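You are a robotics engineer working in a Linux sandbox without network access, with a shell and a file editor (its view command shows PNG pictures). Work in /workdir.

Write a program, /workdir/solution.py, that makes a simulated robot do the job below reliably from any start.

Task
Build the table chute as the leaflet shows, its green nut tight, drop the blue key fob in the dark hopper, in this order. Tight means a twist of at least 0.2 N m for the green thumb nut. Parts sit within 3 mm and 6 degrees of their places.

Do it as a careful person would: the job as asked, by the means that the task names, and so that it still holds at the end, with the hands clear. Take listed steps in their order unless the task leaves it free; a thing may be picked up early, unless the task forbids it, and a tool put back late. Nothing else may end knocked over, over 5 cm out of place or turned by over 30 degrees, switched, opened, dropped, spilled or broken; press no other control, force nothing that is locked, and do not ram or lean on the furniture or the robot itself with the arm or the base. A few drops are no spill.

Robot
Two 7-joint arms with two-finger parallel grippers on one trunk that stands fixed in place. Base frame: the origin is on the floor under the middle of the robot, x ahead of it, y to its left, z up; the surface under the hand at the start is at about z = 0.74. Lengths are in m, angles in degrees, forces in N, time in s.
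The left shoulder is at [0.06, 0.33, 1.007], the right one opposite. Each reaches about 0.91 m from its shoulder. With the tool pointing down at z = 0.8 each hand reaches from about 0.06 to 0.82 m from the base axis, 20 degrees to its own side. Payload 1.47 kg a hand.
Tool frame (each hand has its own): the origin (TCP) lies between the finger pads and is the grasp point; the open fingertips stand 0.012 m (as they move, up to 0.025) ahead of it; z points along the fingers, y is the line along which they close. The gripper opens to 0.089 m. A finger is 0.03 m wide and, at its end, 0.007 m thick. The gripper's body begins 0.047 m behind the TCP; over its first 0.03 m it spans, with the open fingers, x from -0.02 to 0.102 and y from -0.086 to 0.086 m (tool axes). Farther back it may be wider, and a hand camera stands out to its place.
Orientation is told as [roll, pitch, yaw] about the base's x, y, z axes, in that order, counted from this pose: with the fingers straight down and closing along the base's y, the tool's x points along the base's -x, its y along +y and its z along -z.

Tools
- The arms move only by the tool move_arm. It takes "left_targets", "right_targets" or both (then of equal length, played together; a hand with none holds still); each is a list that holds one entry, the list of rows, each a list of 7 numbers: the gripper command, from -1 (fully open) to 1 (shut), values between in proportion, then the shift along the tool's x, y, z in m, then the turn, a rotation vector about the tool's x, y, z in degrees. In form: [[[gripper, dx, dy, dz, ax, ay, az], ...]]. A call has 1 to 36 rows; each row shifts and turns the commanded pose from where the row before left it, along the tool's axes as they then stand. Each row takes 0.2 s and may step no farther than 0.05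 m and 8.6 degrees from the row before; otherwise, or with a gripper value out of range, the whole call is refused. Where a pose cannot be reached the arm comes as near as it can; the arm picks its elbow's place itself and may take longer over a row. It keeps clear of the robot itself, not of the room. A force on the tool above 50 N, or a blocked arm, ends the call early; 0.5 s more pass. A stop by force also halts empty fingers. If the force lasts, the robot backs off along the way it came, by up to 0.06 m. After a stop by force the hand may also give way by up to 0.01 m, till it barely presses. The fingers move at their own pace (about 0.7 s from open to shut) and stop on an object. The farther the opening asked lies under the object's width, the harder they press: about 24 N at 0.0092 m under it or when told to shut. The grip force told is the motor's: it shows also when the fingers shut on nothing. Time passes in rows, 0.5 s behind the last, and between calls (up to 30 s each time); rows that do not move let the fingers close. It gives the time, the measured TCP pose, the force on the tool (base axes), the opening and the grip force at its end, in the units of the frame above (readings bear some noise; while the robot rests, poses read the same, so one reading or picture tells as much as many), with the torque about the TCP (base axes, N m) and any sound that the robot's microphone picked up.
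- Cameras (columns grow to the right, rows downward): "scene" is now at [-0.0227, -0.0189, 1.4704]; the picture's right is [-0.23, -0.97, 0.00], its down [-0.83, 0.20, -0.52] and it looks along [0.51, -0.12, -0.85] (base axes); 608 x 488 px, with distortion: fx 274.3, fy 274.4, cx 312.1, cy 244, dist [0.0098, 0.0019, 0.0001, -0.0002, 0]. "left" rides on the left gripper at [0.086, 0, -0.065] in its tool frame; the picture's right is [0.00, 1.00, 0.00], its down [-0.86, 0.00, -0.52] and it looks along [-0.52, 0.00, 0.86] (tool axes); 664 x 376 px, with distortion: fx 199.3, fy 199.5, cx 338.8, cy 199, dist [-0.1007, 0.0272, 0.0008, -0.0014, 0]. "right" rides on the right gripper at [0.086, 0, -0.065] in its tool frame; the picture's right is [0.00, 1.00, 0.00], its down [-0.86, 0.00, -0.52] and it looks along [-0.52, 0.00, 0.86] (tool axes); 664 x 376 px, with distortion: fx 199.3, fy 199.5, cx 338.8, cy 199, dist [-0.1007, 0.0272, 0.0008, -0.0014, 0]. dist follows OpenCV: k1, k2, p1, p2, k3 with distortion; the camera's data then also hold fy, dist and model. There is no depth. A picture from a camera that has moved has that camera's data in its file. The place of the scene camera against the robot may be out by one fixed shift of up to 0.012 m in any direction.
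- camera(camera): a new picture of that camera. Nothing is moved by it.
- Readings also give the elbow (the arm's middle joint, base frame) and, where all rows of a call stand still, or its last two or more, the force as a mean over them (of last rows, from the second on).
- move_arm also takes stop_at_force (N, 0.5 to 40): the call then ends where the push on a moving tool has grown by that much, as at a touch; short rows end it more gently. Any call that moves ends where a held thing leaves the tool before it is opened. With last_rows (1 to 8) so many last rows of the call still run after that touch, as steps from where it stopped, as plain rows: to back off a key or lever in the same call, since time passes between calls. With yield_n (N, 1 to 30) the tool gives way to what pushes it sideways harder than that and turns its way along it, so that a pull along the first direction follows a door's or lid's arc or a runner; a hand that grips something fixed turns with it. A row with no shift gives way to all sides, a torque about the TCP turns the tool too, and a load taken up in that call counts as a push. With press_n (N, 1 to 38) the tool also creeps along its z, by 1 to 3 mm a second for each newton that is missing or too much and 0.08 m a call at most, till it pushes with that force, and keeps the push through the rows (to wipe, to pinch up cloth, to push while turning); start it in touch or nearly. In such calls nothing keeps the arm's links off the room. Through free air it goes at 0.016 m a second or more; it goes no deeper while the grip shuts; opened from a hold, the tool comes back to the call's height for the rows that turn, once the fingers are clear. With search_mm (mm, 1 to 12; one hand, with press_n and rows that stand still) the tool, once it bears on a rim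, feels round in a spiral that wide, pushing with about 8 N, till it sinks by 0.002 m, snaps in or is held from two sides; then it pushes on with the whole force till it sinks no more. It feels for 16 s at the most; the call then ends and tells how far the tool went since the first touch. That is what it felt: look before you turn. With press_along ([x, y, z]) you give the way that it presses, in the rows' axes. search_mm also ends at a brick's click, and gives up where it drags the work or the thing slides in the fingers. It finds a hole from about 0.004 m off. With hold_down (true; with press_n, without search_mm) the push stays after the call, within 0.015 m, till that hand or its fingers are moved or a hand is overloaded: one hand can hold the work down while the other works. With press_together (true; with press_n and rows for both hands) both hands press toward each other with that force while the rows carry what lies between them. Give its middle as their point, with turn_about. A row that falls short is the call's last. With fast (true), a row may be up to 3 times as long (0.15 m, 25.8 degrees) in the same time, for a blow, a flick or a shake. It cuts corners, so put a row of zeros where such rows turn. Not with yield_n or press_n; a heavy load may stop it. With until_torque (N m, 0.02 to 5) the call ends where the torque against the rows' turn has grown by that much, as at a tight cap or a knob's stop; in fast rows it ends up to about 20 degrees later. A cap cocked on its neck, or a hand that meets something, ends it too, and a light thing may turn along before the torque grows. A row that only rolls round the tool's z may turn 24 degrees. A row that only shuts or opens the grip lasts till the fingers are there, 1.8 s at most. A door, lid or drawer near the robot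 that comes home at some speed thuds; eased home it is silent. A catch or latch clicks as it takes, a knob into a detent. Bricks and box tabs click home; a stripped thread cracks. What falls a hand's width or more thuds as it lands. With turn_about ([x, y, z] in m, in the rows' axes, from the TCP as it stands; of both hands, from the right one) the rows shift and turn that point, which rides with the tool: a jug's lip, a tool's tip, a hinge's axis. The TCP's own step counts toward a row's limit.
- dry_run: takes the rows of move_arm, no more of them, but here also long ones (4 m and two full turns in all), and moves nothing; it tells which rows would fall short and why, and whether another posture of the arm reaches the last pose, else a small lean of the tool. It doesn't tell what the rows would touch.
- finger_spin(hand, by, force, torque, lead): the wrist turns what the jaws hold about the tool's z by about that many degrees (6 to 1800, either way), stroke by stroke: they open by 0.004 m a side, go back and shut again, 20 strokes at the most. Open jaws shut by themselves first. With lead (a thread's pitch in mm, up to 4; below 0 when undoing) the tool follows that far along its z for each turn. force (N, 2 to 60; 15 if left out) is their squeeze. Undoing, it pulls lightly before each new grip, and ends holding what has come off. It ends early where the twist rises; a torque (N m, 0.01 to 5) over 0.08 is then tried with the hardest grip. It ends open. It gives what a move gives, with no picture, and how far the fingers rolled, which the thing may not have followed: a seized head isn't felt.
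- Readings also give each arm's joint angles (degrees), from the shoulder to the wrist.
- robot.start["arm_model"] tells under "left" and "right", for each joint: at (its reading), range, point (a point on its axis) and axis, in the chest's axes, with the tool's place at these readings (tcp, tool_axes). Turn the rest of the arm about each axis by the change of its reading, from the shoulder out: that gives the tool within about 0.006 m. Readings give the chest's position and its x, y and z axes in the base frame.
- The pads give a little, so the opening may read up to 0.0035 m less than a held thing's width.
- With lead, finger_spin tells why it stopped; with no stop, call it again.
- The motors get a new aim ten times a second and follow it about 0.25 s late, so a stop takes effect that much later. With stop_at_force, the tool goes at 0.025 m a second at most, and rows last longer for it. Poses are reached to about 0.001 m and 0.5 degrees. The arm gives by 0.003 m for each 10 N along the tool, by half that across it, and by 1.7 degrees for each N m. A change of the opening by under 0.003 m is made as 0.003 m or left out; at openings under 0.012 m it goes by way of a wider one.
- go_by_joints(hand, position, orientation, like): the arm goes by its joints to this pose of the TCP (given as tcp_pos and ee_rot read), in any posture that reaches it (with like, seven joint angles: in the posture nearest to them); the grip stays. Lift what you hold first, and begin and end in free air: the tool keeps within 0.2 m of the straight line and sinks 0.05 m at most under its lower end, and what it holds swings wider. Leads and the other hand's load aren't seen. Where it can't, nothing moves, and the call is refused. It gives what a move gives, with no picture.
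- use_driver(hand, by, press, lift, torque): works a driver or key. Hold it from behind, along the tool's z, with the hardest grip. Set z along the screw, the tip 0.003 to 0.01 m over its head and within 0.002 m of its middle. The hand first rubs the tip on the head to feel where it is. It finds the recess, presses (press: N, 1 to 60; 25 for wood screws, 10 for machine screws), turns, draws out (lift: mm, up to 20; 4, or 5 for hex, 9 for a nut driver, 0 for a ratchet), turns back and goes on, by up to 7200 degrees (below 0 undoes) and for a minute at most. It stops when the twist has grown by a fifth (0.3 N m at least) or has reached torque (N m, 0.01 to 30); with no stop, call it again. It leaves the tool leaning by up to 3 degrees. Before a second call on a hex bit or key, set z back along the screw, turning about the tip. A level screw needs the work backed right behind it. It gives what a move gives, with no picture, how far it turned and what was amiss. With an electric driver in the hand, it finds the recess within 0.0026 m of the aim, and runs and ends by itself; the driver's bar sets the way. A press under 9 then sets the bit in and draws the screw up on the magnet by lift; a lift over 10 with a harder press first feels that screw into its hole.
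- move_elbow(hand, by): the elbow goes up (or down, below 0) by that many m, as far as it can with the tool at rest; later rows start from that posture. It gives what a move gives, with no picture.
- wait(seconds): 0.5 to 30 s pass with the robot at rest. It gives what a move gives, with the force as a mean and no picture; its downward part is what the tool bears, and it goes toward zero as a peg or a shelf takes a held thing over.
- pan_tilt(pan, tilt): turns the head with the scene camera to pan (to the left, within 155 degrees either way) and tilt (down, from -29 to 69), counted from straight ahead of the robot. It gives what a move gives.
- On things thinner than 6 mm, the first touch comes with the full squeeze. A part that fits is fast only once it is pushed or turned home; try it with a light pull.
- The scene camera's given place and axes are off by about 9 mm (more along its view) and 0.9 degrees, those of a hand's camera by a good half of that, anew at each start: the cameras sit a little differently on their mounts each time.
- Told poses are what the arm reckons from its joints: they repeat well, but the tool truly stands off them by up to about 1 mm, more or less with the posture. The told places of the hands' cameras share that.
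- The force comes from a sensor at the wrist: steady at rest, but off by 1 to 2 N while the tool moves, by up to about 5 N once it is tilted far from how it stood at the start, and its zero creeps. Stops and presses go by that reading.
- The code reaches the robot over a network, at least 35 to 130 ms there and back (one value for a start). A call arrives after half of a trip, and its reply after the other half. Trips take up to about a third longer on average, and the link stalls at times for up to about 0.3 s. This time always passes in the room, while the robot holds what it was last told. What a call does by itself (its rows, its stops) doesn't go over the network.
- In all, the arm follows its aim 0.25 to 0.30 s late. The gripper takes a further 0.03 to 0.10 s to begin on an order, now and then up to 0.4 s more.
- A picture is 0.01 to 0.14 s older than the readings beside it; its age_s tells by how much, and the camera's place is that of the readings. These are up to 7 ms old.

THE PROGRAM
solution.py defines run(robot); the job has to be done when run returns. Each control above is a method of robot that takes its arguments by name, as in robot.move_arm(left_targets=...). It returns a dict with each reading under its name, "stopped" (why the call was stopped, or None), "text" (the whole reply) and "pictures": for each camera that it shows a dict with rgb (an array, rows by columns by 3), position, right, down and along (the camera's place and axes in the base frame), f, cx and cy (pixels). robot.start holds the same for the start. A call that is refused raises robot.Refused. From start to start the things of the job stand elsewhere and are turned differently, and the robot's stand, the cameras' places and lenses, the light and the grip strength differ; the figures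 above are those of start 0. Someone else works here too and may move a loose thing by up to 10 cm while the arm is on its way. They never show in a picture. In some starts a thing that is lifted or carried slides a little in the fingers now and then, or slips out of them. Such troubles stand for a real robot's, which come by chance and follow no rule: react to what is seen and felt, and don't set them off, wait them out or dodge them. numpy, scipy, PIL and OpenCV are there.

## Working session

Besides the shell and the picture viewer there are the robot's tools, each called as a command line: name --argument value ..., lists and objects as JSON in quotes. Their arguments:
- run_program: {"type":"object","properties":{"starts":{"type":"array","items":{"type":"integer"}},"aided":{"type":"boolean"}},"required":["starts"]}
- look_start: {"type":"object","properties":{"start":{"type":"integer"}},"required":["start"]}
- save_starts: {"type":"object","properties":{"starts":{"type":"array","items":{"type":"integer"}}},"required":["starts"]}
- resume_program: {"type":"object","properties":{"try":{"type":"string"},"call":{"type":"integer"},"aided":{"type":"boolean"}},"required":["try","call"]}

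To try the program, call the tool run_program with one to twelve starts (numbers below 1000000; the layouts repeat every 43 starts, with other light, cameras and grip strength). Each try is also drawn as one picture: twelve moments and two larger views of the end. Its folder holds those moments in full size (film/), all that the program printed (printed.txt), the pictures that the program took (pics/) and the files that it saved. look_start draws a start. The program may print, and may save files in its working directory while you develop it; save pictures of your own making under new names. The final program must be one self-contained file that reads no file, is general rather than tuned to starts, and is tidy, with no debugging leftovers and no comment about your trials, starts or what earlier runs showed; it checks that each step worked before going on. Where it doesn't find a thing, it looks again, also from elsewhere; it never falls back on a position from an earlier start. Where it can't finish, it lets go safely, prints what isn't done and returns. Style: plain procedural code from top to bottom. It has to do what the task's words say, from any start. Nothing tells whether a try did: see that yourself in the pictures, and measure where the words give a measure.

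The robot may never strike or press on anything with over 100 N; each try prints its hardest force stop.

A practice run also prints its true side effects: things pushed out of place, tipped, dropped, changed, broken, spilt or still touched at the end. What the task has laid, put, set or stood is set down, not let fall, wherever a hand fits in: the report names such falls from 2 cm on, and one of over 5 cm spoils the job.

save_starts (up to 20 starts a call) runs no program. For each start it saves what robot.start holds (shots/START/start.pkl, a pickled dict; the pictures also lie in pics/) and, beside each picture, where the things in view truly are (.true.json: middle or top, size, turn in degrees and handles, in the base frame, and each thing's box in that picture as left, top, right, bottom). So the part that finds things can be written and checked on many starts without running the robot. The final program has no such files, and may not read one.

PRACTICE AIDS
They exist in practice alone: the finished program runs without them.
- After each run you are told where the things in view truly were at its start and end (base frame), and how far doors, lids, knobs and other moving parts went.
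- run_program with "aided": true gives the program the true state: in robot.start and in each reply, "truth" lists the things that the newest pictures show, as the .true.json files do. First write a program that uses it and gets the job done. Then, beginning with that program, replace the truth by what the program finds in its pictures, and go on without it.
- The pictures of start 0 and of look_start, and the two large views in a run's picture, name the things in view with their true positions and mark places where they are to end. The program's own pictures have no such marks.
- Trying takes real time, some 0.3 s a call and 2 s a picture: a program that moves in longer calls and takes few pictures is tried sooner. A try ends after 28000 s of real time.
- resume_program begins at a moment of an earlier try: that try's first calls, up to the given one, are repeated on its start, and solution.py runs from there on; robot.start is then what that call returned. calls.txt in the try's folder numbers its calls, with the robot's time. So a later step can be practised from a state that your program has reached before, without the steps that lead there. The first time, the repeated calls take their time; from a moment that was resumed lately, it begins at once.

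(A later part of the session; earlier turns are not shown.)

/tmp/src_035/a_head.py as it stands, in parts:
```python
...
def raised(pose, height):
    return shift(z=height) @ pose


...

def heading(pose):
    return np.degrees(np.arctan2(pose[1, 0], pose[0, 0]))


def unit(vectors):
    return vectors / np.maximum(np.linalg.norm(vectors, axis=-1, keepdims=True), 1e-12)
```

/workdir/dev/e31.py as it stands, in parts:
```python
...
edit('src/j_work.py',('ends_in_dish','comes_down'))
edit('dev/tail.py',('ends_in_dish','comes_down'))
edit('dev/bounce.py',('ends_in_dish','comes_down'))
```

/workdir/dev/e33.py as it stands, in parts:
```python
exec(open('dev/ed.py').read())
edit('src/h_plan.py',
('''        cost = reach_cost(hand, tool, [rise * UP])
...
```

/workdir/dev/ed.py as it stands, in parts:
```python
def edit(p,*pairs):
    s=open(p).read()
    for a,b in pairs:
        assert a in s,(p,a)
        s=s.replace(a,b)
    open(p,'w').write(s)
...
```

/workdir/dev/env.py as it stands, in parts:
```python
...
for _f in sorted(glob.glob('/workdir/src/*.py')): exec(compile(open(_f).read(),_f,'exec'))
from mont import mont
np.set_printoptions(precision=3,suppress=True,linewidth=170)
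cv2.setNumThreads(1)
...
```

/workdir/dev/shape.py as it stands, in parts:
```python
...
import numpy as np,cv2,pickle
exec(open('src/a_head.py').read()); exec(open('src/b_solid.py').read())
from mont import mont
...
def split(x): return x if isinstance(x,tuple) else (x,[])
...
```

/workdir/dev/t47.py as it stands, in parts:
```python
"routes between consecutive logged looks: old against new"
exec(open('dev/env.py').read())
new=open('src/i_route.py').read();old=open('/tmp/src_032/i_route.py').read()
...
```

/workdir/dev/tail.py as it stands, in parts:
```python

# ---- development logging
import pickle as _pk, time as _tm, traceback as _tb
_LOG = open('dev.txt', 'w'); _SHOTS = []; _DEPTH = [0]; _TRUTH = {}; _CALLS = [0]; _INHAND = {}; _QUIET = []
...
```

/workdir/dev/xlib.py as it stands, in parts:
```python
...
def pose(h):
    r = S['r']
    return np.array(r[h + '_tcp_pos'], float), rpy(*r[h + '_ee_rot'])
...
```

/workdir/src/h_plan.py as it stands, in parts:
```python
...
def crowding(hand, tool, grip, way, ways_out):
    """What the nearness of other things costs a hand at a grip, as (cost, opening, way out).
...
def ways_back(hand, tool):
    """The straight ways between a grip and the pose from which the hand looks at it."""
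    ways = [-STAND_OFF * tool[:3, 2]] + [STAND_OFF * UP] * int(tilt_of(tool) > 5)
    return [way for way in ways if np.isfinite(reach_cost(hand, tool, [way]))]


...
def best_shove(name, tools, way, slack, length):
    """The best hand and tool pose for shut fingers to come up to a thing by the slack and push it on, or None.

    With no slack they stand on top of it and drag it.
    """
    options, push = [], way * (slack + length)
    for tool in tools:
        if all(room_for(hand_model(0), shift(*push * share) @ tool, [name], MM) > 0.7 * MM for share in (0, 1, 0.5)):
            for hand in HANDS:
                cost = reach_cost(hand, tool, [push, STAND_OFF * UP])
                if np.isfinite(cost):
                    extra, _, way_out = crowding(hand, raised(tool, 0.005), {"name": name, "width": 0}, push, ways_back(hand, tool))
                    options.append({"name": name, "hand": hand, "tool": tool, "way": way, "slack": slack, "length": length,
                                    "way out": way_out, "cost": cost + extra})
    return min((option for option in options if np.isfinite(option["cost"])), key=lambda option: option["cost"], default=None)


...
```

```bash
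cd /workdir; awk '$1>=155 && $1<=235' runs/037_start1044/dev.txt | grep -v "go_by_j\|\.look\|move_arm l 3   \[" | cut -c1-170 | awk 'NR<16 || NR>30'; echo; awk '$1>=358 && $1<=372' runs/037_start1045/dev.txt | cut -c1-230
```

```text
 156  317.2    .move_arm l 4   [639.8 -72.5 918.1] F [ 0.6  0.  -0.8]  w56.0   
 157  318.8    .move_arm l 2 {'stop_at_force': 6}  [639.8 -72.4 896. ] F [0.5 0.  0.2]  w56.0 row 1: touch  
 158  320.8    .move_arm l 5   [ 617.1  -48.1 1027. ] F [ 0.3  0.1 -0.9]  w56.0   
 159  323.2    .move_arm l 1   [ 616.9  -48.2 1026.8] F [ 0.3  0.1 -1. ]  w56.0   
 160  324.1    = has_slid True  
 161  324.1    .move_arm l 2   [ 617.3  -47.5 1067.1] F [ 0.4  0.  -0.8]  w56.0   
 162  326.2    = has_slid True  held[-6.7  0.5 31.5 -0.  -5.   0. ] cpu2
 162  326.2    = goal_for_held <low section left c0.2 w56 tilt 15/15 cam 0/-90 open 76/76>  
 164  329.4    .move_arm l 2 {'stop_at_force': 6}  [640.4 -68.3 910.6] F [ 0.5 -0.2 -0.7]  w56.0   
 165  331.9    .move_arm l 1   [640.4 -68.3 910.9] F [ 0.5 -0.2 -0.7]  w56.0   
 166  332.7    = has_slid False  held[-0.   0.1  0.  -0.  -0.   0. ] 
 166  332.7    = plate_offset [0.6 1.  0. ] y-0  
 167  332.7      .move_arm l 2 {'stop_at_force': 4}  [641.6 -71.7 905.2] F [ 0.4  0.1 -0.8]  w56.0   
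 168  334.6      .move_arm l 10 {'stop_at_force': 4}  [642.3 -71.8 896.8] F [0.5 0.2 0.6]  w56.0 row 6: touch  
 169  336.4      .move_arm l 5 {'press_n': 7}  [642.1 -71.9 896.4] F [0.3 0.6 6.6]  w56.0   
 196  375.3    = feel_home True seated-aim [ 3.2 -2.1 -3. ] seated-global [ 3.9 -1.1 -3. ] 
 197  375.3    .move_arm l 2   [643.  -72.8 881.9] F [ 0.3 -0.1  4.4]  w56.0   
 198  376.3    .move_arm l 1   [642.7 -72.8 882. ] F [ 0.2  0.1 -0.3]  w76.0   
 199  377.8    .move_arm l 3 {'stop_at_force': 8}  [643.3 -51.2 955.8] F [ 0.5  0.1 -0.4]  w76.0   
 200  381.8    = sits_home True  sup 0.62 
 200  381.8  = put home  cpu4
 200  381.8  = next_move <medium section left c0.3 w56 tilt 0/0 cam -73/-90 open 76/76>  cpu1
 200  381.8  take  <medium section left c0.3 w56 tilt 0/0 cam -73/-90 open 76/76>
 201  381.8    .move_arm l 1   [643.3 -51.2 955.6] F [ 0.4  0.2 -0.6]  w76.0   
 202  384.1    .move_arm l 4   [ 621.2  -34.8 1061.4] F [ 0.4  0.3 -0.6]  w76.0   
 204  388.6    .move_arm l 2   [584.  331.3 916.3] F [ 0.5  0.3 -0.4]  w76.0   
 205  390.4    .move_arm l 2 {'stop_at_force': 6}  [583.6 331.  876.6] F [ 0.2  0.1 -0.5]  w76.0   
 206  392.9    = follow True  medium section[-0.7  1.7  0.   0.   0.  -0. ] sup 0.71 
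 207  392.9    .move_arm l 3 {'stop_at_force': 5}  [582.4 333.3 836.2] F [ 0.4  0.2 -0.5]  w76.0   
 208  395.4    = follow True  medium section[-0.   0.3  0.   0.  -0.   0. ] sup 0.72 
 209  395.4    .move_arm l 3 {'stop_at_force': 5}  [582.7 333.2 796. ] F [ 0.3  0.4 -0.5]  w76.0   
 210  397.9    .move_arm l 1   [582.9 333.2 796.2] F [ 0.1  0.3 -0.4]  w56.0   
 211  399.7    .move_arm l 2 {'stop_at_force': 15}  [582.7 332.8 837. ] F [ 0.3  0.2 -1.3]  w56.0   
 212  402.1    .move_arm l 1   [582.6 332.9 836.7] F [ 0.4  0.3 -1.1]  w56.0   
 212  402.9  = take held  
 212  402.9  put  <medium section left c0.3 w56 tilt 0/0 cam -0/-90 open 76/76>
 213  402.9    .move_arm l 4   [582.2 333.2 956.8] F [ 0.4  0.1 -1.1]  w56.0   
 216  409.3    .move_arm l 2 {'stop_at_force': 6}  [640.2  -6.5 918.9] F [ 0.6  0.3 -0.9]  w56.0   
 217  411.7    .move_arm l 1   [640.3  -6.5 919.1] F [ 0.6  0.2 -0.9]  w56.0   
 218  412.6    = has_slid False  held[-0.   0.3 -0.  -0.  -0.   0. ] 
 218  412.6    = plate_offset [ 0.5  0.9 -0. ] y0  
 219  412.6      .move_arm l 2 {'stop_at_force': 4}  [640.2  -9.9 912.6] F [ 0.5  0.5 -1.2]  w56.0   
 220  414.5      .move_arm l 10 {'stop_at_force': 4}  [641.3  -9.5 892.4] F [ 0.2  0.3 -0.2]  w56.0 row 10: touch  
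 221  417.1      .move_arm l 5 {'press_n': 14}  [642.  -10.9 891.5] F [-2.2  1.7 13.2]  w56.0   
 221  418.7    = feel_home True seated-aim [ 1.5 -1.5 -1.3] seated-global [ 2.  -0.6 -1.3] 
 222  418.7    .move_arm l 2   [641.4 -10.2 891.6] F [0.  0.4 3.5]  w56.0   
 223  419.8    .move_arm l 1   [641.2 -10.2 891.6] F [ 0.3  0.1 -0.4]  w76.0   
 224  421.2    .move_arm l 3 {'stop_at_force': 8}  [641.1  -9.4 968.7] F [ 0.3  0.3 -0.6]  w76.0   
 225  425.2    = sits_home True  sup 0.57 
 225  425.2  = put home  cpu1
 225  425.2  = next_move <high section left c0.3 w56 tilt 0/0 cam 179/-90 open 76/76>  
 225  425.2  take  <high section left c0.3 w56 tilt 0/0 cam 179/-90 open 76/76>
 226  425.2    .move_arm l 1   [641.1  -9.3 968.7] F [ 0.2  0.1 -0.7]  w76.0   
 227  426.8    .move_arm l 2   [ 640.3   -8.4 1005.6] F [ 0.6  0.3 -0.7]  w76.0   
 229  430.6    .move_arm l 2 {'stop_at_force': 6}  [504.1 -88.8 896.1] F [ 0.3  0.1 -0.5]  w76.0   
 230  433.0    = follow True  high section[ 1.9  1.5  0.  -0.   0.   0.2] sup 0.63 
 231  433.0    .move_arm l 3 {'stop_at_force': 5}  [505.8 -87.2 856.2] F [ 0.3  0.2 -0.7]  w76.0   
 232  435.5    = follow True  high section[ 0.2  0.2  0.  -0.   0.  -0. ] sup 0.60 
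 233  435.5    .move_arm l 3 {'stop_at_force': 5}  [506.2 -87.2 816.1] F [ 0.6  0.2 -0.6]  w76.0   
 234  438.1    .move_arm l 1   [506.2 -87.2 816.4] F [ 0.4  0.4 -0.7]  w56.0   
 235  439.8    .move_arm l 2 {'stop_at_force': 15}  [505.9 -87.2 856.1] F [ 0.4  0.3 -1.2]  w56.0   

 358  736.9    .go_by_joints r   dt3.6 dq115 off2 [ 401.2   -4.5 1123.7] F [ 0.7  1.2 -0.2]  w60.0   
 359  740.5    .move_arm r 8   [428.4  -5.5 847.6] F [ 0.7  1.2 -0.5]  w60.0   
 360  742.6    .move_arm r 2 {'stop_at_force': 6}  [428.6  -5.1 808.5] F [0.5 1.3 0.2]  w60.0   
 361  745.0    .move_arm r 1   [428.6  -5.2 807.8] F [0.6 1.4 0.1]  w60.0   
 362  745.8    .look right 
 362  745.8    = has_slid False  held[ 0.3 -0.2 -0.   0.   0.  -0. ] 
 362  745.8    = plate_offset [ 0.6 -0.1 -0. ] y0  
 363  745.8      .move_arm r 2 {'stop_at_force': 4}  [429.5  -4.8 802.3] F [0.9 1.4 0.1]  w60.0   
 364  747.5      .move_arm r 9 {'stop_at_force': 4}  [429.7  -4.4 796.6] F [0.5 1.  0.3]  w60.0 row 4: touch  
 365  749.0      .move_arm r 5 {'press_n': 7}  [430.3  -3.8 796.4] F [-0.3 -0.5  8.4]  w60.0   
 366  750.5      .move_arm r 5 {'press_n': 12, 'search_mm': 4}  [434.7  -5.4 785.3] F [0.5 0.8 1.1]  w60.0 row 5: it sank and bears again, or is held from two sides  {'the right tool went since the first touch': [0.0042, -0.0018, 
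 367  756.0      .move_arm r 5 {'press_n': 14}  [436.3  -3.9 785. ] F [-2.2 -1.6 14.6]  w60.0   
 367  757.6    = feel_home True seated-aim [7.4 1.2 0. ] seated-global [8. 1. 0.] 
 368  757.6    .move_arm r 2   [436.   -5.7 786.3] F [ 0.5  1.3 -0.1]  w60.0   
 369  758.6    .move_arm r 1   [436.   -5.6 786.4] F [ 0.5  1.2 -0.1]  w80.0   
 370  759.6    .move_arm r 3 {'stop_at_force': 8}  [408.4  -5.3 861.8] F [ 0.5  1.4 -0.3]  w80.0   
 371  763.5    .look right 
 371  763.5    = sits_home False  sup 0.38 
 372  763.5    .move_arm r 1   [408.6  -5.4 861.9] F [ 0.6  1.2 -0.2]  w88.8   
```

```bash
cd /workdir; for d in runs/034* runs/035* runs/037*; do echo -n "${d:5} "; grep -h "  tighten" $d/dev.txt | sed 's/.*<nut//; s/cam.*//' | tr '\n' ' '; grep -h "= creep_round" $d/dev.txt | sed 's/.*creep_round//' | tr -d '\n'; echo; done; awk '$1>=735 && $1<=787' runs/037_start1048/dev.txt | cut -c1-150; head -c 1500 runs/037_start1048/printed.txt
```

```text
034_start1020  left c6.1 w27 tilt 20/20   (0.300,0.316)  
034_start1021  right c8.3 w27 tilt 30/30   (0.286,0.303)  
034_start1022  right c4.7 w27 tilt 10/10   (0.323,0.389)  
034_start1023  right c5.3 w27 tilt 10/10   (0.290,0.322)  
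034_start1024  right c8.1 w27 tilt 20/20   (0.263,0.289)   (0.253,0.322)   (0.238,0.243)  
034_start1025  right c5.9 w27 tilt 10/10   (0.332,0.416)  
034_start1026  right c5.7 w27 tilt 10/10   (0.289,0.331)  
034_start1027  right c8.3 w27 tilt 30/30   (0.280,0.302)  
034_start1028  right c4.7 w27 tilt 10/10   (0.305,0.331)  
034_start1029  right c4.1 w27 tilt 25/25   (0.290,0.302)  
035_start1030  right c4.7 w27 tilt 10/10   (0.289,0.321)  
035_start1031  right c5.7 w27 tilt 10/10   (0.291,0.328)  
035_start1032  right c3.3 w27 tilt 0/0   (0.280,0.316)   (0.299,0.331)  
035_start1033  right c8.0 w27 tilt 20/20   (0.272,0.281)   (0.274,0.337)   (0.289,0.302)  
035_start1034 
035_start1035  right c8.1 w27 tilt 20/20   (0.338,0.402)  
035_start1036  right c3.0 w27 tilt 0/0   (0.293,0.340)  
035_start1037  right c5.7 w27 tilt 10/10   (0.302,0.360)  
035_start1038  right c3.1 w27 tilt 0/0   (0.310,0.380)  
035_start1039  right c4.7 w27 tilt 10/10   (0.281,0.328)  
037_start1040  right c5.0 w27 tilt 10/10   (0.283,0.327)  
037_start1041  right c8.3 w27 tilt 30/30   (0.304,0.373)  
037_start1042  right c4.6 w27 tilt 10/10   (0.242,0.263)   (0.297,0.358)  
037_start1043  left c6.8 w27 tilt 10/10   (0.292,0.311)  
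037_start1044  left c8.0 w27 tilt 20/20   (0.297,0.341)  
037_start1045  right c4.7 w27 tilt 10/10   (0.300,0.325)  
037_start1046  left c4.9 w27 tilt 10/10   (0.302,0.347)  
037_start1047  right c3.0 w27 tilt 0/0   (0.333,0.347)  
037_start1048  left c5.8 w27 tilt 20/20   (0.220,0.232)   (0.207,0.272)   (0.174,0.235)  
037_start1049  right c8.3 w27 tilt 30/30   (0.291,0.303)  
 735 1377.9      .move_arm l 1   [ 521.1   65.2 1008.2] F [-0.2 -0.7 -0.2] M0.03 nut None 0 w35.8   
 736 1378.9      .move_arm l 5   [ 520.1   64.4 1008.6] F [ 0.  -0.8  0.1] M0.04 nut None 0 w35.8   
 737 1380.6      .move_arm l 2   [ 518.9   64.5 1007.5] F [ 0.2 -0.4  0. ] M0.02 nut None 0 w35.8   
 738 1381.6      .move_arm l 1   [ 519.    64.7 1007.6] F [ 0.5 -0.3  0. ] M0.03 nut None 0 w26.2   
 739 1382.6      .move_arm l 5 {'until_torque': 0.13999999999999999}  [ 520.8   65.8 1007.5] F [ 3.4 -1.8  0.1] M0.07 nut None 0 w26.2   
 740 1384.3      .move_arm l 1   [ 520.2   65.8 1007.2] F [ 0.  -0.9  0.1] M0.03 nut None 0 w35.8   
 741 1385.3      .move_arm l 5   [ 518.6   65.  1008.1] F [-0.1 -0.7  0.3] M0.05 nut None 0 w35.8   
 742 1387.0      .move_arm l 1   [ 518.9   65.2 1008.3] F [ 1.1 -0.2  0.1] M0.07 nut None 0 w26.2   
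 743 1388.0      .move_arm l 5 {'until_torque': 0.13999999999999999}  [ 520.8   66.4 1008.3] F [ 3.2 -0.9  0.1] M0.09 nut None 0 w26.2   
 744 1389.6      .move_arm l 1   [ 520.1   65.5 1008.1] F [ 0.1 -0.6  0.3] M0.02 nut None 0 w35.5   
 745 1390.7      .move_arm l 5   [ 519.    65.1 1008.1] F [ 0.2 -0.6 -0.1] M0.02 nut None 0 w35.5   
 746 1392.3      .move_arm l 1   [ 519.1   65.2 1007.9] F [ 0.5 -0.9  0.1] M0.05 nut None 0 w26.2   
 747 1393.4      .move_arm l 5 {'until_torque': 0.13999999999999999}  [ 520.4   65.7 1008. ] F [ 2.1 -1.8  0.1] M-0.11 nut None 0 w26.2 row 4: the tor
 748 1394.8      .move_arm l 1   [ 520.5   65.7 1008. ] F [ 0.  -0.9  0.2] M0.04 nut None 0 w35.8   
 749 1396.2      .move_arm l 4   [ 519.    65.2 1008. ] F [ 0.  -0.9  0.1] M0.05 nut None 0 w35.5   
 750 1397.7      .move_arm l 1   [ 519.1   64.9 1008.2] F [ 1.  -1.6  0.5] M0.01 nut None 0 w27.2   
 751 1398.7        .move_arm l 2   [ 519.2   65.  1008.2] F [-0.1 -1.2  0.7] M0.18 nut None 0 w27.2   
 752 1399.8        .move_arm l 2   [ 519.2   65.3 1008.2] F [-0.3 -0.8  0.1] M0.23 nut None 0 w27.2   
 753 1400.8        .move_arm l 2   [ 519.5   65.4 1008.1] F [-0.2 -1.2  0. ] M0.12 nut None 0 w27.2   
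 754 1401.8        .move_arm l 2   [ 519.6   65.5 1008.1] F [ 0.5 -1.   0.1] M0.08 nut None 0 w27.2   
 755 1402.9        .move_arm l 2   [ 519.8   65.5 1008.1] F [ 0.3 -1.2  0. ] M0.05 nut None 0 w26.9   
 756 1403.9        .move_arm l 2   [ 520.    65.7 1008.1] F [-0.6 -0.9  0.1] M0.07 nut None 0 w26.9   
 757 1405.0        .move_arm l 2   [ 520.3   65.9 1008.2] F [-0.2 -1.   0.4] M0.19 nut None 0 w26.2   
 758 1406.0        .move_arm l 2   [ 520.5   66.2 1008.2] F [ 0.1 -1.2  0. ] M0.26 nut None 0 w26.9   
 759 1407.0        .move_arm l 2   [ 520.6   66.3 1008.2] F [-1.1 -0.1  0.5] M0.28 nut None 0 w26.9   
 760 1408.1        .move_arm l 2   [ 520.9   66.5 1008.1] F [-0.1 -0.5  0.2] M0.27 nut None 0 w26.9   
 760 1409.1      = creep_round (0.220,0.232)  
 761 1409.1      .move_arm l 1   [ 520.9   66.5 1008.1] F [ 0.1 -1.   0. ] M0.02 nut None 0 w35.8   
 762 1410.1      .move_arm l 5   [ 519.    65.2 1008.4] F [-0.1 -0.5  0.3] M0.03 nut None 0 w35.8   
 763 1411.8      .move_arm l 1   [ 518.9   65.1 1008.4] F [-1.6 -0.4  0.9] M-0.03 nut None 0 w26.9   
 764 1412.8        .move_arm l 2   [ 519.    65.3 1008.3] F [-0.3 -0.8  0.6] M0.24 nut None 0 w27.2   
 765 1413.9        .move_arm l 2   [ 519.2   65.4 1008.4] F [ 0.6 -1.3  0. ] M0.25 nut None 0 w27.2   
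 766 1414.9        .move_arm l 2   [ 519.5   65.5 1008.3] F [ 0.7 -1.1  0.2] M0.21 nut None 0 w27.2   
 767 1415.9        .move_arm l 2   [ 519.5   65.7 1008.2] F [-0.6 -0.9  0.4] M0.12 nut None 0 w27.2   
 768 1417.0        .move_arm l 2   [ 519.7   65.8 1008.2] F [ 0.3 -0.9  0.2] M0.13 nut None 0 w27.2   
 769 1418.0        .move_arm l 2   [ 519.9   66.  1008.2] F [-0.1 -0.6  0.2] M0.06 nut None 0 w27.2   
 770 1419.0        .move_arm l 2   [ 520.2   66.3 1008.2] F [-0.7 -0.4  0.4] M0.04 nut None 0 w26.9   
 771 1420.1        .move_arm l 2   [ 520.5   66.2 1008.2] F [-0.1 -1.2 -0.1] M0.17 nut None 0 w26.2   
 772 1421.1        .move_arm l 2   [ 520.7   66.4 1008.2] F [-0.4 -0.8  0. ] M0.24 nut None 0 w26.2   
 773 1422.2        .move_arm l 2   [ 520.8   66.6 1008.3] F [-0.8 -0.5  0.3] M0.30 nut None 0 w26.9   
 773 1423.2      = creep_round (0.207,0.272)  
 774 1423.2      .move_arm l 1   [ 520.8   66.6 1008.4] F [ 0.1 -0.5  0.2] M0.02 nut None 0 w35.8   
 775 1424.2      .move_arm l 6   [ 519.8   65.6 1008. ] F [-0.1 -0.6  0.2] M0.04 nut None 0 w35.8   
 776 1426.1      .move_arm l 1   [ 519.    64.9 1008.3] F [-2.2 -2.   0.8] M0.07 nut None 0 w26.9   
 777 1427.3        .move_arm l 2   [ 519.1   65.  1008.2] F [-1.1 -1.7  0.7] M0.27 nut None 0 w27.2   
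 778 1428.4        .move_arm l 2   [ 519.4   64.9 1008.3] F [ 0.1 -3.6  0.1] M0.21 nut None 0 w27.2   
 779 1429.4        .move_arm l 2   [ 519.5   65.3 1008.3] F [-1.4 -0.6  0.2] M0.15 nut None 0 w27.2   
 780 1430.5        .move_arm l 2   [ 519.8   65.3 1008.2] F [-0.4 -1.   0.3] M0.21 nut None 0 w27.2   
 781 1431.5        .move_arm l 2   [ 520.    65.3 1008.2] F [ 0.3 -3.   0.2] M0.13 nut None 0 w27.2   
 782 1432.5        .move_arm l 2   [ 520.    65.7 1008.1] F [-0.7 -0.9  0.1] M0.10 nut None 0 w27.2   
 783 1433.6        .move_arm l 2   [ 520.3   65.6 1008.1] F [ 0.3 -1.7  0.1] M0.04 nut None 0 w26.9   
 784 1434.6        .move_arm l 2   [ 520.4   65.9 1008.2] F [-0.5 -1.2  0.2] M0.12 nut None 0 w26.9   
 785 1435.7        .move_arm l 2   [ 520.6   66.  1008.2] F [ 0.1 -1.3  0.3] M0.20 nut None 0 w26.2   
 786 1436.7        .move_arm l 2   [ 520.7   66.3 1008.2] F [-1.9  0.1  0.9] M0.25 nut None 0 w26.9   
 786 1437.7      = creep_round (0.174,0.235)  
 786 1437.7    = tighten True  cpu1
 787 1437.7    .move_arm l 2   [ 520.8   66.2 1008.2] F [-2.8  0.1  0.5]  w26.9   
```

```bash
cd /workdir; cat src/*.py > /tmp/final.py; python3 -m pyflakes /tmp/final.py 2>&1 | head; python3 - <<'E'
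import ast,re,collections
s=open('/tmp/final.py').read();t=ast.parse(s)
defs=[n.name for n in t.body if isinstance(n,ast.FunctionDef)]
for n in t.body:
    if isinstance(n,ast.Assign):
        for x in ast.walk(n.targets[0]):
            if isinstance(x,ast.Name): defs.append(x.id)
loads=collections.Counter(x.id for x in ast.walk(t) if isinstance(x,ast.Name) and isinstance(x.ctx,ast.Load))
print('unused',[d for d in defs if not loads[d]]); print('dups',[d for d,c in collections.Counter(defs).items() if c>1])
for f in ast.walk(t):
    if isinstance(f,ast.FunctionDef):
        L={x.id for x in ast.walk(f) if isinstance(x,ast.Name) and isinstance(x.ctx,ast.Load)}
        S={x.id for x in ast.walk(f) if isinstance(x,ast.Name) and isinstance(x.ctx,ast.Store)}|{a.arg for a in f.args.args}
        if S-L-{'_'}: print(f.name,S-L-{'_'})
print(max(map(len,s.split('\n'))),sum(len(l)>130 for l in s.split('\n')),len(s.split('\n')))
print([l for l in s.split('\n') if re.search(r'print\(|open\(|start ?\d|trial|debug|TODO',l)])
E
grep -n "^# ---" /tmp/final.py; tail -c 200 /tmp/final.py | cat -A | tail -4; awk 'length>130' /tmp/final.py
```

```text
python3.13: No module named pyflakes
unused ['heading', 'run']
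dups []
onward {'grip', 'hand'}
133 4 2175
['        print("Stopped by an error:", repr(error))', '        print("Not done:", ", ".join(ORDER[len(BUILT):]))']
19:# ---------------------------------------------------------------- poses (4 x 4 matrices)
76:# ---------------------------------------------------------------- solids: unions of convex pieces
191:# ---------------------------------------------------------------- the arms' geometry
284:# ---------------------------------------------------------------- the kit and the hand (sizes in mm)
466:# ---------------------------------------------------------------- pictures
551:# ---------------------------------------------------------------- fitting models to edges
696:# ---------------------------------------------------------------- moving a hand
790:# ---------------------------------------------------------------- finding the things
1098:# ---------------------------------------------------------------- where the parts belong, and how they are held
1212:# ---------------------------------------------------------------- room and reach
1367:# ---------------------------------------------------------------- choosing the next move
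1586:# ---------------------------------------------------------------- routes through free air
1716:# ---------------------------------------------------------------- looking round
1751:# ---------------------------------------------------------------- keeping track of things
1855:# ---------------------------------------------------------------- taking
1909:# ---------------------------------------------------------------- putting
2114:# ---------------------------------------------------------------- the job
        set_down(robot, BUSY["hand"])$
    if len(BUILT) < len(ORDER):$
        print("Not done:", ", ".join(ORDER[len(BUILT):]))$
    park(robot, BUSY["hand"])$
            "sign": [(x, 60, (0, across, 26), 9, abs(across) / 12) for across in (0, 6, -6, 10, -10)] + [(y, 4.8, (0, 0, 26), 9, 0)],
    tilts = [resting_on(name, -(turn(axis, degrees) @ STANCES[name][0])[2, :3]) for axis in "xy" for degrees in (30, -30, 55, -55)]
                    extra, _, way_out = crowding(hand, raised(tool, 0.005), {"name": name, "width": 0}, push, ways_back(hand, tool))
    """The tool pose, moved to bring the lowest edge of its shut fingertips just over a flat thing, a little ahead of its middle."""
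```

```bash
cd /workdir; python3 - <<'E'
import sys;sys.path.insert(0,'dev')
from ed import *
H='''def heading(pose):
    return np.degrees(np.arctan2(pose[1, 0], pose[0, 0]))


'''
edit('src/a_head.py',(H,''))
edit('dev/tail.py',('# ---- development logging\n','# ---- development logging\n'+H))
edit('dev/env.py',('from mont import mont\n','from mont import mont\n'+H))
edit('src/h_plan.py',
('''for across in (0, 6, -6, 10, -10)] + [(y, 4.8, (0, 0, 26), 9, 0)],''','''for across in (0, 6, -6, 10, -10)]
                    + [(y, 4.8, (0, 0, 26), 9, 0)],'''),
('''STANCES[name][0])[2, :3]) for axis in "xy" for degrees in (30, -30, 55, -55)]''','''STANCES[name][0])[2, :3])
             for axis in "xy" for degrees in (30, -30, 55, -55)]'''),
('''                    extra, _, way_out = crowding(hand, raised(tool, 0.005), {"name": name, "width": 0}, push, ways_back(hand, tool))''',
'''                    extra, _, way_out = crowding(hand, raised(tool, 0.005), shut, push, ways_back(hand, tool))'''),
('''    options, push = [], way * (slack + length)''','''    options, push, shut = [], way * (slack + length), {"name": name, "width": 0}'''),
('''"""The tool pose, moved to bring the lowest edge of its shut fingertips just over a flat thing, a little ahead of its middle."""''',
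'''"""The tool pose, moved to bring its shut fingertips' lowest edge just over a flat thing, a little ahead of its middle."""'''))
E
cat src/*.py > solution.py; python3 -c "
import time;t=time.time();import solution;print('ok',time.time()-t)"; awk 'length>130' solution.py; wc -l solution.py; sed -n '/^def best_shove/,/^def shove_dish/p' solution.py; grep -n -B3 "^# ---" solution.py | grep -v "^--" | awk -F'[-:]' '{print}' | head -12; rm -rf __pycache__; cp solution.py /tmp/final_a.py
```

```text
ok 0.8013451099395752
2172 solution.py
def best_shove(name, tools, way, slack, length):
    """The best hand and tool pose for shut fingers to come up to a thing by the slack and push it on, or None.

    With no slack they stand on top of it and drag it.
    """
    options, push, shut = [], way * (slack + length), {"name": name, "width": 0}
    for tool in tools:
        if all(room_for(hand_model(0), shift(*push * share) @ tool, [name], MM) > 0.7 * MM for share in (0, 1, 0.5)):
            for hand in HANDS:
                cost = reach_cost(hand, tool, [push, STAND_OFF * UP])
                if np.isfinite(cost):
                    extra, _, way_out = crowding(hand, raised(tool, 0.005), shut, push, ways_back(hand, tool))
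                    options.append({"name": name, "hand": hand, "tool": tool, "way": way, "slack": slack, "length": length,
                                    "way out": way_out, "cost": cost + extra})
    return min((option for option in options if np.isfinite(option["cost"])), key=lambda option: option["cost"], default=None)


def shove_dish(name):
16-HANDS = ("left", "right")
17-
18-
19:# ---------------------------------------------------------------- poses (4 x 4 matrices)
69-    return vectors / np.maximum(np.linalg.norm(vectors, axis=-1, keepdims=True), 1e-12)
70-
71-
72:# ---------------------------------------------------------------- solids: unions of convex pieces
184-    return index, outline[index]
185-
186-
187:# ---------------------------------------------------------------- the arms' geometry
```

run_program --starts '[1050,1051,1052,1053,1054,1055,1056,1057,1058,1059]'

```text
start 1050: the program ran to its end; ended at 925 s after 491 calls; force stops 0; side effects: none; picture: runs/038_start1050/film.png
truly, at the start (base frame, m): short pillar middle [0.585, -0.064, 0.773], turned 126.0 degrees; low slide section middle [0.5, 0.131, 0.774], turned -91.0 degrees; medium pillar middle [0.625, 0.35, 0.797], turned -100.0 degrees; medium slide section middle [0.474, 0.356, 0.777], turned -107.0 degrees; tall pillar middle [0.635, 0.409, 0.818], turned -100.0 degrees; high-walled slide section middle [0.363, 0.215, 0.781], turned -122.0 degrees; dark hopper middle [0.556, -0.343, 0.762], turned -105.0 degrees; green sign middle [0.334, -0.358, 0.763], turned -95.0 degrees; orange dish guard middle [0.568, -0.479, 0.745], turned -134.0 degrees; green thumb nut middle [0.391, -0.451, 0.747], turned 23.0 degrees; blue key fob middle [0.346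, -0.215, 0.755], turned -95.0 degrees; dark hopper top [0.529, -0.336, 0.754], turned -105.0 degrees; clear dish middle [0.327, 0.046, 0.764], turned -89.0 degrees; print board middle [0.34, -0.29, 0.751], turned -95.0 degrees
truly, at the end (base frame, m): low slide section middle [0.49, -0.077, 0.834], turned -90.0 degrees; medium pillar middle [0.49, -0.004, 0.799], turned -90.0 degrees; medium slide section middle [0.49, -0.011, 0.873], turned -90.0 degrees; tall pillar middle [0.49, 0.063, 0.82], turned 90.0 degrees; high-walled slide section middle [0.49, 0.058, 0.92], turned -90.0 degrees; dark hopper middle [0.519, 0.063, 0.984], turned -90.0 degrees; green sign middle [0.442, -0.004, 0.765], turned 90.0 degrees; orange dish guard middle [0.49, -0.246, 0.793], turned -180.0 degrees; green thumb nut middle [0.572, 0.062, 0.983], turned -121.0 degrees; blue key fob middle [0.493, -0.215, 0.757], turned 91.0 degrees; dark hopper top [0.49, 0.063, 0.976], turned -90.0 degrees

start 1051: the program ran to its end; ended at 966 s after 516 calls; force stops 0; side effects: none; picture: runs/038_start1051/film.png
truly, at the start (base frame, m): short pillar middle [0.688, 0.132, 0.773], turned -53.0 degrees; low slide section middle [0.558, 0.16, 0.774], turned -79.0 degrees; medium pillar middle [0.715, 0.297, 0.797], turned -75.0 degrees; medium slide section middle [0.593, 0.296, 0.777], turned -99.0 degrees; tall pillar middle [0.7, 0.355, 0.818], turned -75.0 degrees; high-walled slide section middle [0.467, 0.234, 0.781], turned -71.0 degrees; dark hopper middle [0.733, -0.347, 0.762], turned -125.0 degrees; green sign middle [0.483, -0.433, 0.763], turned -86.0 degrees; orange dish guard middle [0.578, -0.372, 0.745], turned 33.0 degrees; green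 thumb nut middle [0.519, -0.19, 0.747], turned 157.0 degrees; blue key fob middle [0.472, -0.29, 0.755], turned -86.0 degrees; dark hopper top [0.71, -0.331, 0.754], turned -125.0 degrees
truly, at the end (base frame, m): low slide section middle [0.641, -0.078, 0.834], turned -90.0 degrees; medium pillar middle [0.64, -0.004, 0.799], turned -90.0 degrees; medium slide section middle [0.64, -0.011, 0.873], turned -90.0 degrees; tall pillar middle [0.64, 0.063, 0.82], turned -180.0 degrees; high-walled slide section middle [0.64, 0.058, 0.92], turned -90.0 degrees; dark hopper middle [0.669, 0.063, 0.984], turned -90.0 degrees; green sign middle [0.592, -0.003, 0.765], turned 90.0 degrees; orange dish guard middle [0.64, -0.246, 0.793], turned -180.0 degrees; green thumb nut middle [0.722, 0.062, 0.983], turned 150.0 degrees; blue key fob middle [0.642, -0.204, 0.756], turned -58.0 degrees; dark hopper top [0.64, 0.063, 0.976], turned -90.0 degrees

start 1052: the program ran to its end; ended at 949 s after 501 calls; force stops 0; side effects: none; picture: runs/038_start1052/film.png
truly, at the start (base frame, m): short pillar middle [0.516, 0.167, 0.773], turned -28.0 degrees; low slide section middle [0.598, 0.155, 0.774], turned -99.0 degrees; medium pillar middle [0.736, 0.323, 0.797], turned -66.0 degrees; medium slide section middle [0.599, 0.315, 0.777], turned -59.0 degrees; tall pillar middle [0.712, 0.378, 0.818], turned -66.0 degrees; high-walled slide section middle [0.438, -0.056, 0.781], turned 7.0 degrees; dark hopper middle [0.633, -0.358, 0.762], turned 80.0 degrees; green sign middle [0.459, -0.4, 0.763], turned -88.0 degrees; orange dish guard middle [0.404, -0.234, 0.748], turned 0.0 degrees; green thumb nut middle [0.742, -0.369, 0.747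], turned -71.0 degrees; blue key fob middle [0.453, -0.257, 0.755], turned -88.0 degrees; dark hopper top [0.661, -0.363, 0.754], turned 80.0 degrees
truly, at the end (base frame, m): low slide section middle [0.59, -0.078, 0.834], turned -90.0 degrees; medium pillar middle [0.59, -0.004, 0.799], turned -90.0 degrees; medium slide section middle [0.59, -0.011, 0.873], turned -90.0 degrees; tall pillar middle [0.59, 0.063, 0.82], turned 90.0 degrees; high-walled slide section middle [0.59, 0.058, 0.92], turned -90.0 degrees; dark hopper middle [0.619, 0.063, 0.984], turned -90.0 degrees; green sign middle [0.542, -0.004, 0.765], turned 91.0 degrees; orange dish guard middle [0.59, -0.246, 0.793], turned -180.0 degrees; green thumb nut middle [0.672, 0.062, 0.983], turned -59.0 degrees; blue key fob middle [0.59, -0.192, 0.762], turned -91.0 degrees; dark hopper top [0.59, 0.063, 0.976], turned -90.0 degrees

start 1053: the program ran to its end; ended at 724 s after 356 calls; force stops 0; side effects: none; picture: runs/038_start1053/film.png
truly, at the start (base frame, m): short pillar middle [0.675, 0.265, 0.773], turned 166.0 degrees; low slide section middle [0.518, 0.174, 0.774], turned -99.0 degrees; medium pillar middle [0.731, 0.396, 0.797], turned -74.0 degrees; medium slide section middle [0.608, 0.342, 0.777], turned -71.0 degrees; tall pillar middle [0.714, 0.453, 0.818], turned -74.0 degrees; high-walled slide section middle [0.506, 0.316, 0.781], turned 134.0 degrees; dark hopper middle [0.75, -0.261, 0.762], turned -81.0 degrees; green sign middle [0.509, -0.392, 0.763], turned -91.0 degrees; orange dish guard middle [0.656, -0.446, 0.745], turned 3.0 degrees; green thumb nut middle [0.751, -0.118, 0.747], turned 38.0 degrees; blue key fob middle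 [0.512, -0.249, 0.755], turned -91.0 degrees; dark hopper top [0.722, -0.266, 0.754], turned -81.0 degrees
truly, at the end (base frame, m): low slide section middle [0.64, -0.027, 0.834], turned -90.0 degrees; medium pillar middle [0.64, 0.046, 0.799], turned -90.0 degrees; medium slide section middle [0.64, 0.04, 0.873], turned -90.0 degrees; tall pillar middle [0.64, 0.113, 0.82], turned 90.0 degrees; high-walled slide section middle [0.64, 0.108, 0.92], turned -90.0 degrees; dark hopper middle [0.668, 0.113, 0.984], turned -90.0 degrees; green sign middle [0.509, -0.392, 0.763], turned -91.0 degrees; orange dish guard middle [0.656, -0.446, 0.745], turned 3.0 degrees; green thumb nut middle [0.646, 0.015, 0.755], turned -143.0 degrees; blue key fob middle [0.512, -0.249, 0.755], turned -91.0 degrees; dark hopper top [0.64, 0.113, 0.975], turned -90.0 degrees
Not done: nut, guard, sign, fob

start 1054: the program ran to its end; ended at 871 s after 461 calls; force stops 0; side effects: none; picture: runs/038_start1054/film.png
truly, at the start (base frame, m): short pillar middle [0.502, 0.217, 0.773], turned -127.0 degrees; low slide section middle [0.526, 0.128, 0.774], turned -92.0 degrees; medium pillar middle [0.656, 0.192, 0.797], turned -67.0 degrees; medium slide section middle [0.412, 0.126, 0.777], turned -85.0 degrees; tall pillar middle [0.633, 0.248, 0.818], turned -67.0 degrees; high-walled slide section middle [0.422, 0.242, 0.781], turned -178.0 degrees; dark hopper middle [0.585, -0.409, 0.762], turned 90.0 degrees; green sign middle [0.373, -0.416, 0.763], turned -104.0 degrees; orange dish guard middle [0.313, -0.106, 0.737], turned -92.0 degrees; green thumb nut middle [0.523, -0.582, 0.747], turned 100.0 degrees; blue key fob middle [0.406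, -0.277, 0.755], turned -104.0 degrees; dark hopper top [0.613, -0.409, 0.754], turned 90.0 degrees; print board middle [0.389, -0.35, 0.751], turned -104.0 degrees; clear dish middle [0.54, -0.216, 0.772], turned -90.0 degrees
truly, at the end (base frame, m): low slide section middle [0.541, -0.127, 0.834], turned -90.0 degrees; medium pillar middle [0.54, -0.054, 0.799], turned -90.0 degrees; medium slide section middle [0.54, -0.061, 0.873], turned -90.0 degrees; tall pillar middle [0.54, 0.013, 0.82], turned 90.0 degrees; high-walled slide section middle [0.54, 0.008, 0.92], turned -90.0 degrees; dark hopper middle [0.569, 0.012, 0.984], turned -90.0 degrees; green sign middle [0.492, -0.054, 0.765], turned 90.0 degrees; orange dish guard middle [0.54, -0.296, 0.793], turned -180.0 degrees; green thumb nut middle [0.622, 0.012, 0.983], turned -147.0 degrees; blue key fob middle [0.552, -0.176, 0.756], turned 71.0 degrees; dark hopper top [0.54, 0.012, 0.976], turned -90.0 degrees; print board middle [0.389, -0.35, 0.751], turned -104.0 degrees

start 1055: the program ran to its end; ended at 994 s after 486 calls; force stops 0; side effects: none; picture: runs/038_start1055/film.png
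truly, at the start (base frame, m): short pillar middle [0.721, -0.03, 0.773], turned 48.0 degrees; low slide section middle [0.384, 0.177, 0.774], turned -61.0 degrees; medium pillar middle [0.734, 0.313, 0.797], turned -98.0 degrees; medium slide section middle [0.575, 0.287, 0.777], turned -94.0 degrees; tall pillar middle [0.742, 0.372, 0.818], turned -98.0 degrees; high-walled slide section middle [0.396, -0.079, 0.781], turned 70.0 degrees; dark hopper middle [0.627, -0.358, 0.762], turned -97.0 degrees; green sign middle [0.435, -0.447, 0.763], turned -75.0 degrees; orange dish guard middle [0.592, -0.006, 0.753], turned 4.0 degrees; green thumb nut middle [0.613, -0.448, 0.747], turned -143.0 degrees; blue key fob middle [0.398, -0.309, 0.755], turned -75.0 degrees; dark hopper top [0.599, -0.355, 0.754], turned -97.0 degrees
truly, at the end (base frame, m): low slide section middle [0.541, -0.078, 0.834], turned -90.0 degrees; medium pillar middle [0.54, -0.004, 0.799], turned -90.0 degrees; medium slide section middle [0.54, -0.011, 0.873], turned -90.0 degrees; tall pillar middle [0.54, 0.063, 0.82], turned 90.0 degrees; high-walled slide section middle [0.54, 0.058, 0.92], turned -90.0 degrees; dark hopper middle [0.569, 0.062, 0.984], turned -90.0 degrees; green sign middle [0.492, -0.004, 0.765], turned 90.0 degrees; orange dish guard middle [0.54, -0.244, 0.793], turned 180.0 degrees; green thumb nut middle [0.622, 0.062, 0.983], turned -77.0 degrees; blue key fob middle [0.538, -0.16, 0.756], turned -112.0 degrees; dark hopper top [0.54, 0.062, 0.976], turned -90.0 degrees; print board middle [0.416, -0.381, 0.751], turned -75.0 degrees

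start 1056: the program ran to its end; ended at 1164 s after 604 calls; force stops 0; side effects: none; picture: runs/038_start1056/film.png
truly, at the start (base frame, m): short pillar middle [0.722, 0.358, 0.773], turned 139.0 degrees; low slide section middle [0.284, 0.2, 0.774], turned -113.0 degrees; medium pillar middle [0.491, 0.379, 0.797], turned -96.0 degrees; medium slide section middle [0.321, 0.319, 0.777], turned -120.0 degrees; tall pillar middle [0.497, 0.438, 0.818], turned -96.0 degrees; high-walled slide section middle [0.588, 0.238, 0.781], turned 109.0 degrees; dark hopper middle [0.419, -0.259, 0.762], turned -3.0 degrees; green sign middle [0.297, -0.352, 0.763], turned -91.0 degrees; orange dish guard middle [0.475, -0.401, 0.752], turned 107.0 degrees; blue key fob middle [0.3, -0.209, 0.755], turned -91.0 degrees; dark hopper top [0.418, -0.287, 0.754], turned -3.0 degrees; clear dish middle [0.44, -0.066, 0.772], turned -90.0 degrees; print board middle [0.298, -0.284, 0.751], turned -91.0 degrees
truly, at the end (base frame, m): low slide section middle [0.44, 0.023, 0.834], turned -90.0 degrees; medium pillar middle [0.44, 0.096, 0.799], turned 90.0 degrees; medium slide section middle [0.44, 0.09, 0.873], turned -90.0 degrees; tall pillar middle [0.44, 0.163, 0.82], turned 90.0 degrees; high-walled slide section middle [0.44, 0.158, 0.92], turned -90.0 degrees; dark hopper middle [0.469, 0.163, 0.984], turned -91.0 degrees; green sign middle [0.392, 0.096, 0.765], turned 90.0 degrees; orange dish guard middle [0.44, -0.144, 0.793], turned 180.0 degrees; green thumb nut middle [0.522, 0.162, 0.983], turned 54.0 degrees; blue key fob middle [0.457, -0.045, 0.756], turned -125.0 degrees; dark hopper top [0.44, 0.163, 0.976], turned -91.0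 degrees

start 1057: the program ran to its end; ended at 1195 s after 632 calls; force stops 0; side effects: none; picture: runs/038_start1057/film.png
truly, at the start (base frame, m): short pillar middle [0.612, 0.184, 0.773], turned -142.0 degrees; low slide section middle [0.477, 0.244, 0.774], turned -63.0 degrees; medium pillar middle [0.769, 0.357, 0.797], turned -64.0 degrees; medium slide section middle [0.487, 0.386, 0.777], turned -66.0 degrees; tall pillar middle [0.742, 0.411, 0.818], turned -64.0 degrees; high-walled slide section middle [0.625, 0.523, 0.781], turned 0.0 degrees; dark hopper middle [0.653, -0.268, 0.762], turned -110.0 degrees; green sign middle [0.439, -0.28, 0.763], turned -100.0 degrees; orange dish guard middle [0.49, -0.288, 0.748], turned -172.0 degrees; green thumb nut middle [0.625, -0.425, 0.747], turned -31.0 degrees; blue key fob middle [0.464, -0.139, 0.755], turned -100.0 degrees; dark hopper top [0.627, -0.258, 0.754], turned -110.0 degrees; print board middle [0.45, -0.213, 0.751], turned -100.0 degrees; clear dish middle [0.461, 0.02, 0.769], turned 173.0 degrees
truly, at the end (base frame, m): low slide section middle [0.591, -0.027, 0.834], turned -90.0 degrees; medium pillar middle [0.59, 0.046, 0.799], turned 0.0 degrees; medium slide section middle [0.59, 0.04, 0.873], turned -90.0 degrees; tall pillar middle [0.59, 0.113, 0.82], turned 90.0 degrees; high-walled slide section middle [0.59, 0.108, 0.92], turned -90.0 degrees; dark hopper middle [0.619, 0.113, 0.984], turned -90.0 degrees; green sign middle [0.542, 0.047, 0.765], turned 90.0 degrees; orange dish guard middle [0.59, -0.196, 0.793], turned -180.0 degrees; green thumb nut middle [0.672, 0.112, 0.983], turned 138.0 degrees; blue key fob middle [0.547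, -0.179, 0.755], turned -136.0 degrees; dark hopper top [0.59, 0.113, 0.976], turned -90.0 degrees

start 1058: the program ran to its end; ended at 985 s after 562 calls; force stops 0; side effects: none; picture: runs/038_start1058/film.png
truly, at the start (base frame, m): short pillar middle [0.666, 0.176, 0.773], turned -145.0 degrees; low slide section middle [0.413, 0.301, 0.774], turned -71.0 degrees; medium pillar middle [0.557, 0.346, 0.797], turned -87.0 degrees; medium slide section middle [0.47, 0.427, 0.777], turned -97.0 degrees; tall pillar middle [0.554, 0.406, 0.818], turned -87.0 degrees; high-walled slide section middle [0.348, 0.416, 0.781], turned -60.0 degrees; dark hopper middle [0.511, -0.23, 0.762], turned 55.0 degrees; green sign middle [0.321, -0.188, 0.763], turned -94.0 degrees; orange dish guard middle [0.343, 0.168, 0.745], turned -161.0 degrees; green thumb nut middle [0.583, -0.381, 0.747], turned -127.0 degrees; blue key fob middle [0.331, -0.045, 0.755], turned -94.0 degrees; dark hopper top [0.534, -0.246, 0.754], turned 55.0 degrees; clear dish middle [0.49, -0.016, 0.772], turned -90.0 degrees; print board middle [0.326, -0.12, 0.751], turned -94.0 degrees
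truly, at the end (base frame, m): low slide section middle [0.49, 0.072, 0.834], turned -90.0 degrees; medium pillar middle [0.49, 0.146, 0.799], turned 90.0 degrees; medium slide section middle [0.49, 0.139, 0.873], turned -90.0 degrees; tall pillar middle [0.49, 0.213, 0.82], turned 90.0 degrees; high-walled slide section middle [0.49, 0.208, 0.92], turned -90.0 degrees; dark hopper middle [0.519, 0.212, 0.984], turned -90.0 degrees; green sign middle [0.442, 0.146, 0.765], turned 90.0 degrees; orange dish guard middle [0.49, -0.096, 0.793], turned 180.0 degrees; green thumb nut middle [0.572, 0.212, 0.983], turned 26.0 degrees; blue key fob middle [0.514, -0.012, 0.762], turned 6.0 degrees; dark hopper top [0.49, 0.212, 0.976], turned -90.0 degrees

start 1059: the program ran to its end; ended at 900 s after 447 calls; force stops 0; side effects: none; picture: runs/038_start1059/film.png
truly, at the start (base frame, m): short pillar middle [0.372, 0.295, 0.773], turned -16.0 degrees; low slide section middle [0.495, 0.14, 0.774], turned -66.0 degrees; medium pillar middle [0.643, 0.272, 0.797], turned -53.0 degrees; medium slide section middle [0.493, 0.333, 0.777], turned -91.0 degrees; tall pillar middle [0.607, 0.32, 0.818], turned -53.0 degrees; high-walled slide section middle [0.395, 0.146, 0.781], turned -2.0 degrees; dark hopper middle [0.551, -0.305, 0.762], turned 93.0 degrees; green sign middle [0.374, -0.328, 0.763], turned -91.0 degrees; orange dish guard middle [0.419, -0.174, 0.748], turned -3.0 degrees; green thumb nut middle [0.517, -0.444, 0.747], turned 3.0 degrees; blue key fob middle [0.375, -0.185, 0.755], turned -91.0 degrees; dark hopper top [0.579, -0.303, 0.754], turned 93.0 degrees; print board middle [0.374, -0.26, 0.751], turned -91.0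 degrees; clear dish middle [0.54, -0.166, 0.772], turned -90.0 degrees
truly, at the end (base frame, m): low slide section middle [0.54, -0.078, 0.834], turned -90.0 degrees; medium pillar middle [0.54, -0.004, 0.799], turned -90.0 degrees; medium slide section middle [0.54, -0.01, 0.873], turned -90.0 degrees; tall pillar middle [0.54, 0.063, 0.82], turned 180.0 degrees; high-walled slide section middle [0.54, 0.058, 0.92], turned -90.0 degrees; dark hopper middle [0.569, 0.063, 0.984], turned -90.0 degrees; green sign middle [0.492, -0.004, 0.765], turned 90.0 degrees; orange dish guard middle [0.54, -0.244, 0.793], turned -180.0 degrees; green thumb nut middle [0.622, 0.062, 0.983], turned 61.0 degrees; blue key fob middle [0.557, -0.167, 0.756], turned -144.0 degrees; dark hopper top [0.54, 0.063, 0.976], turned -90.0 degrees
```

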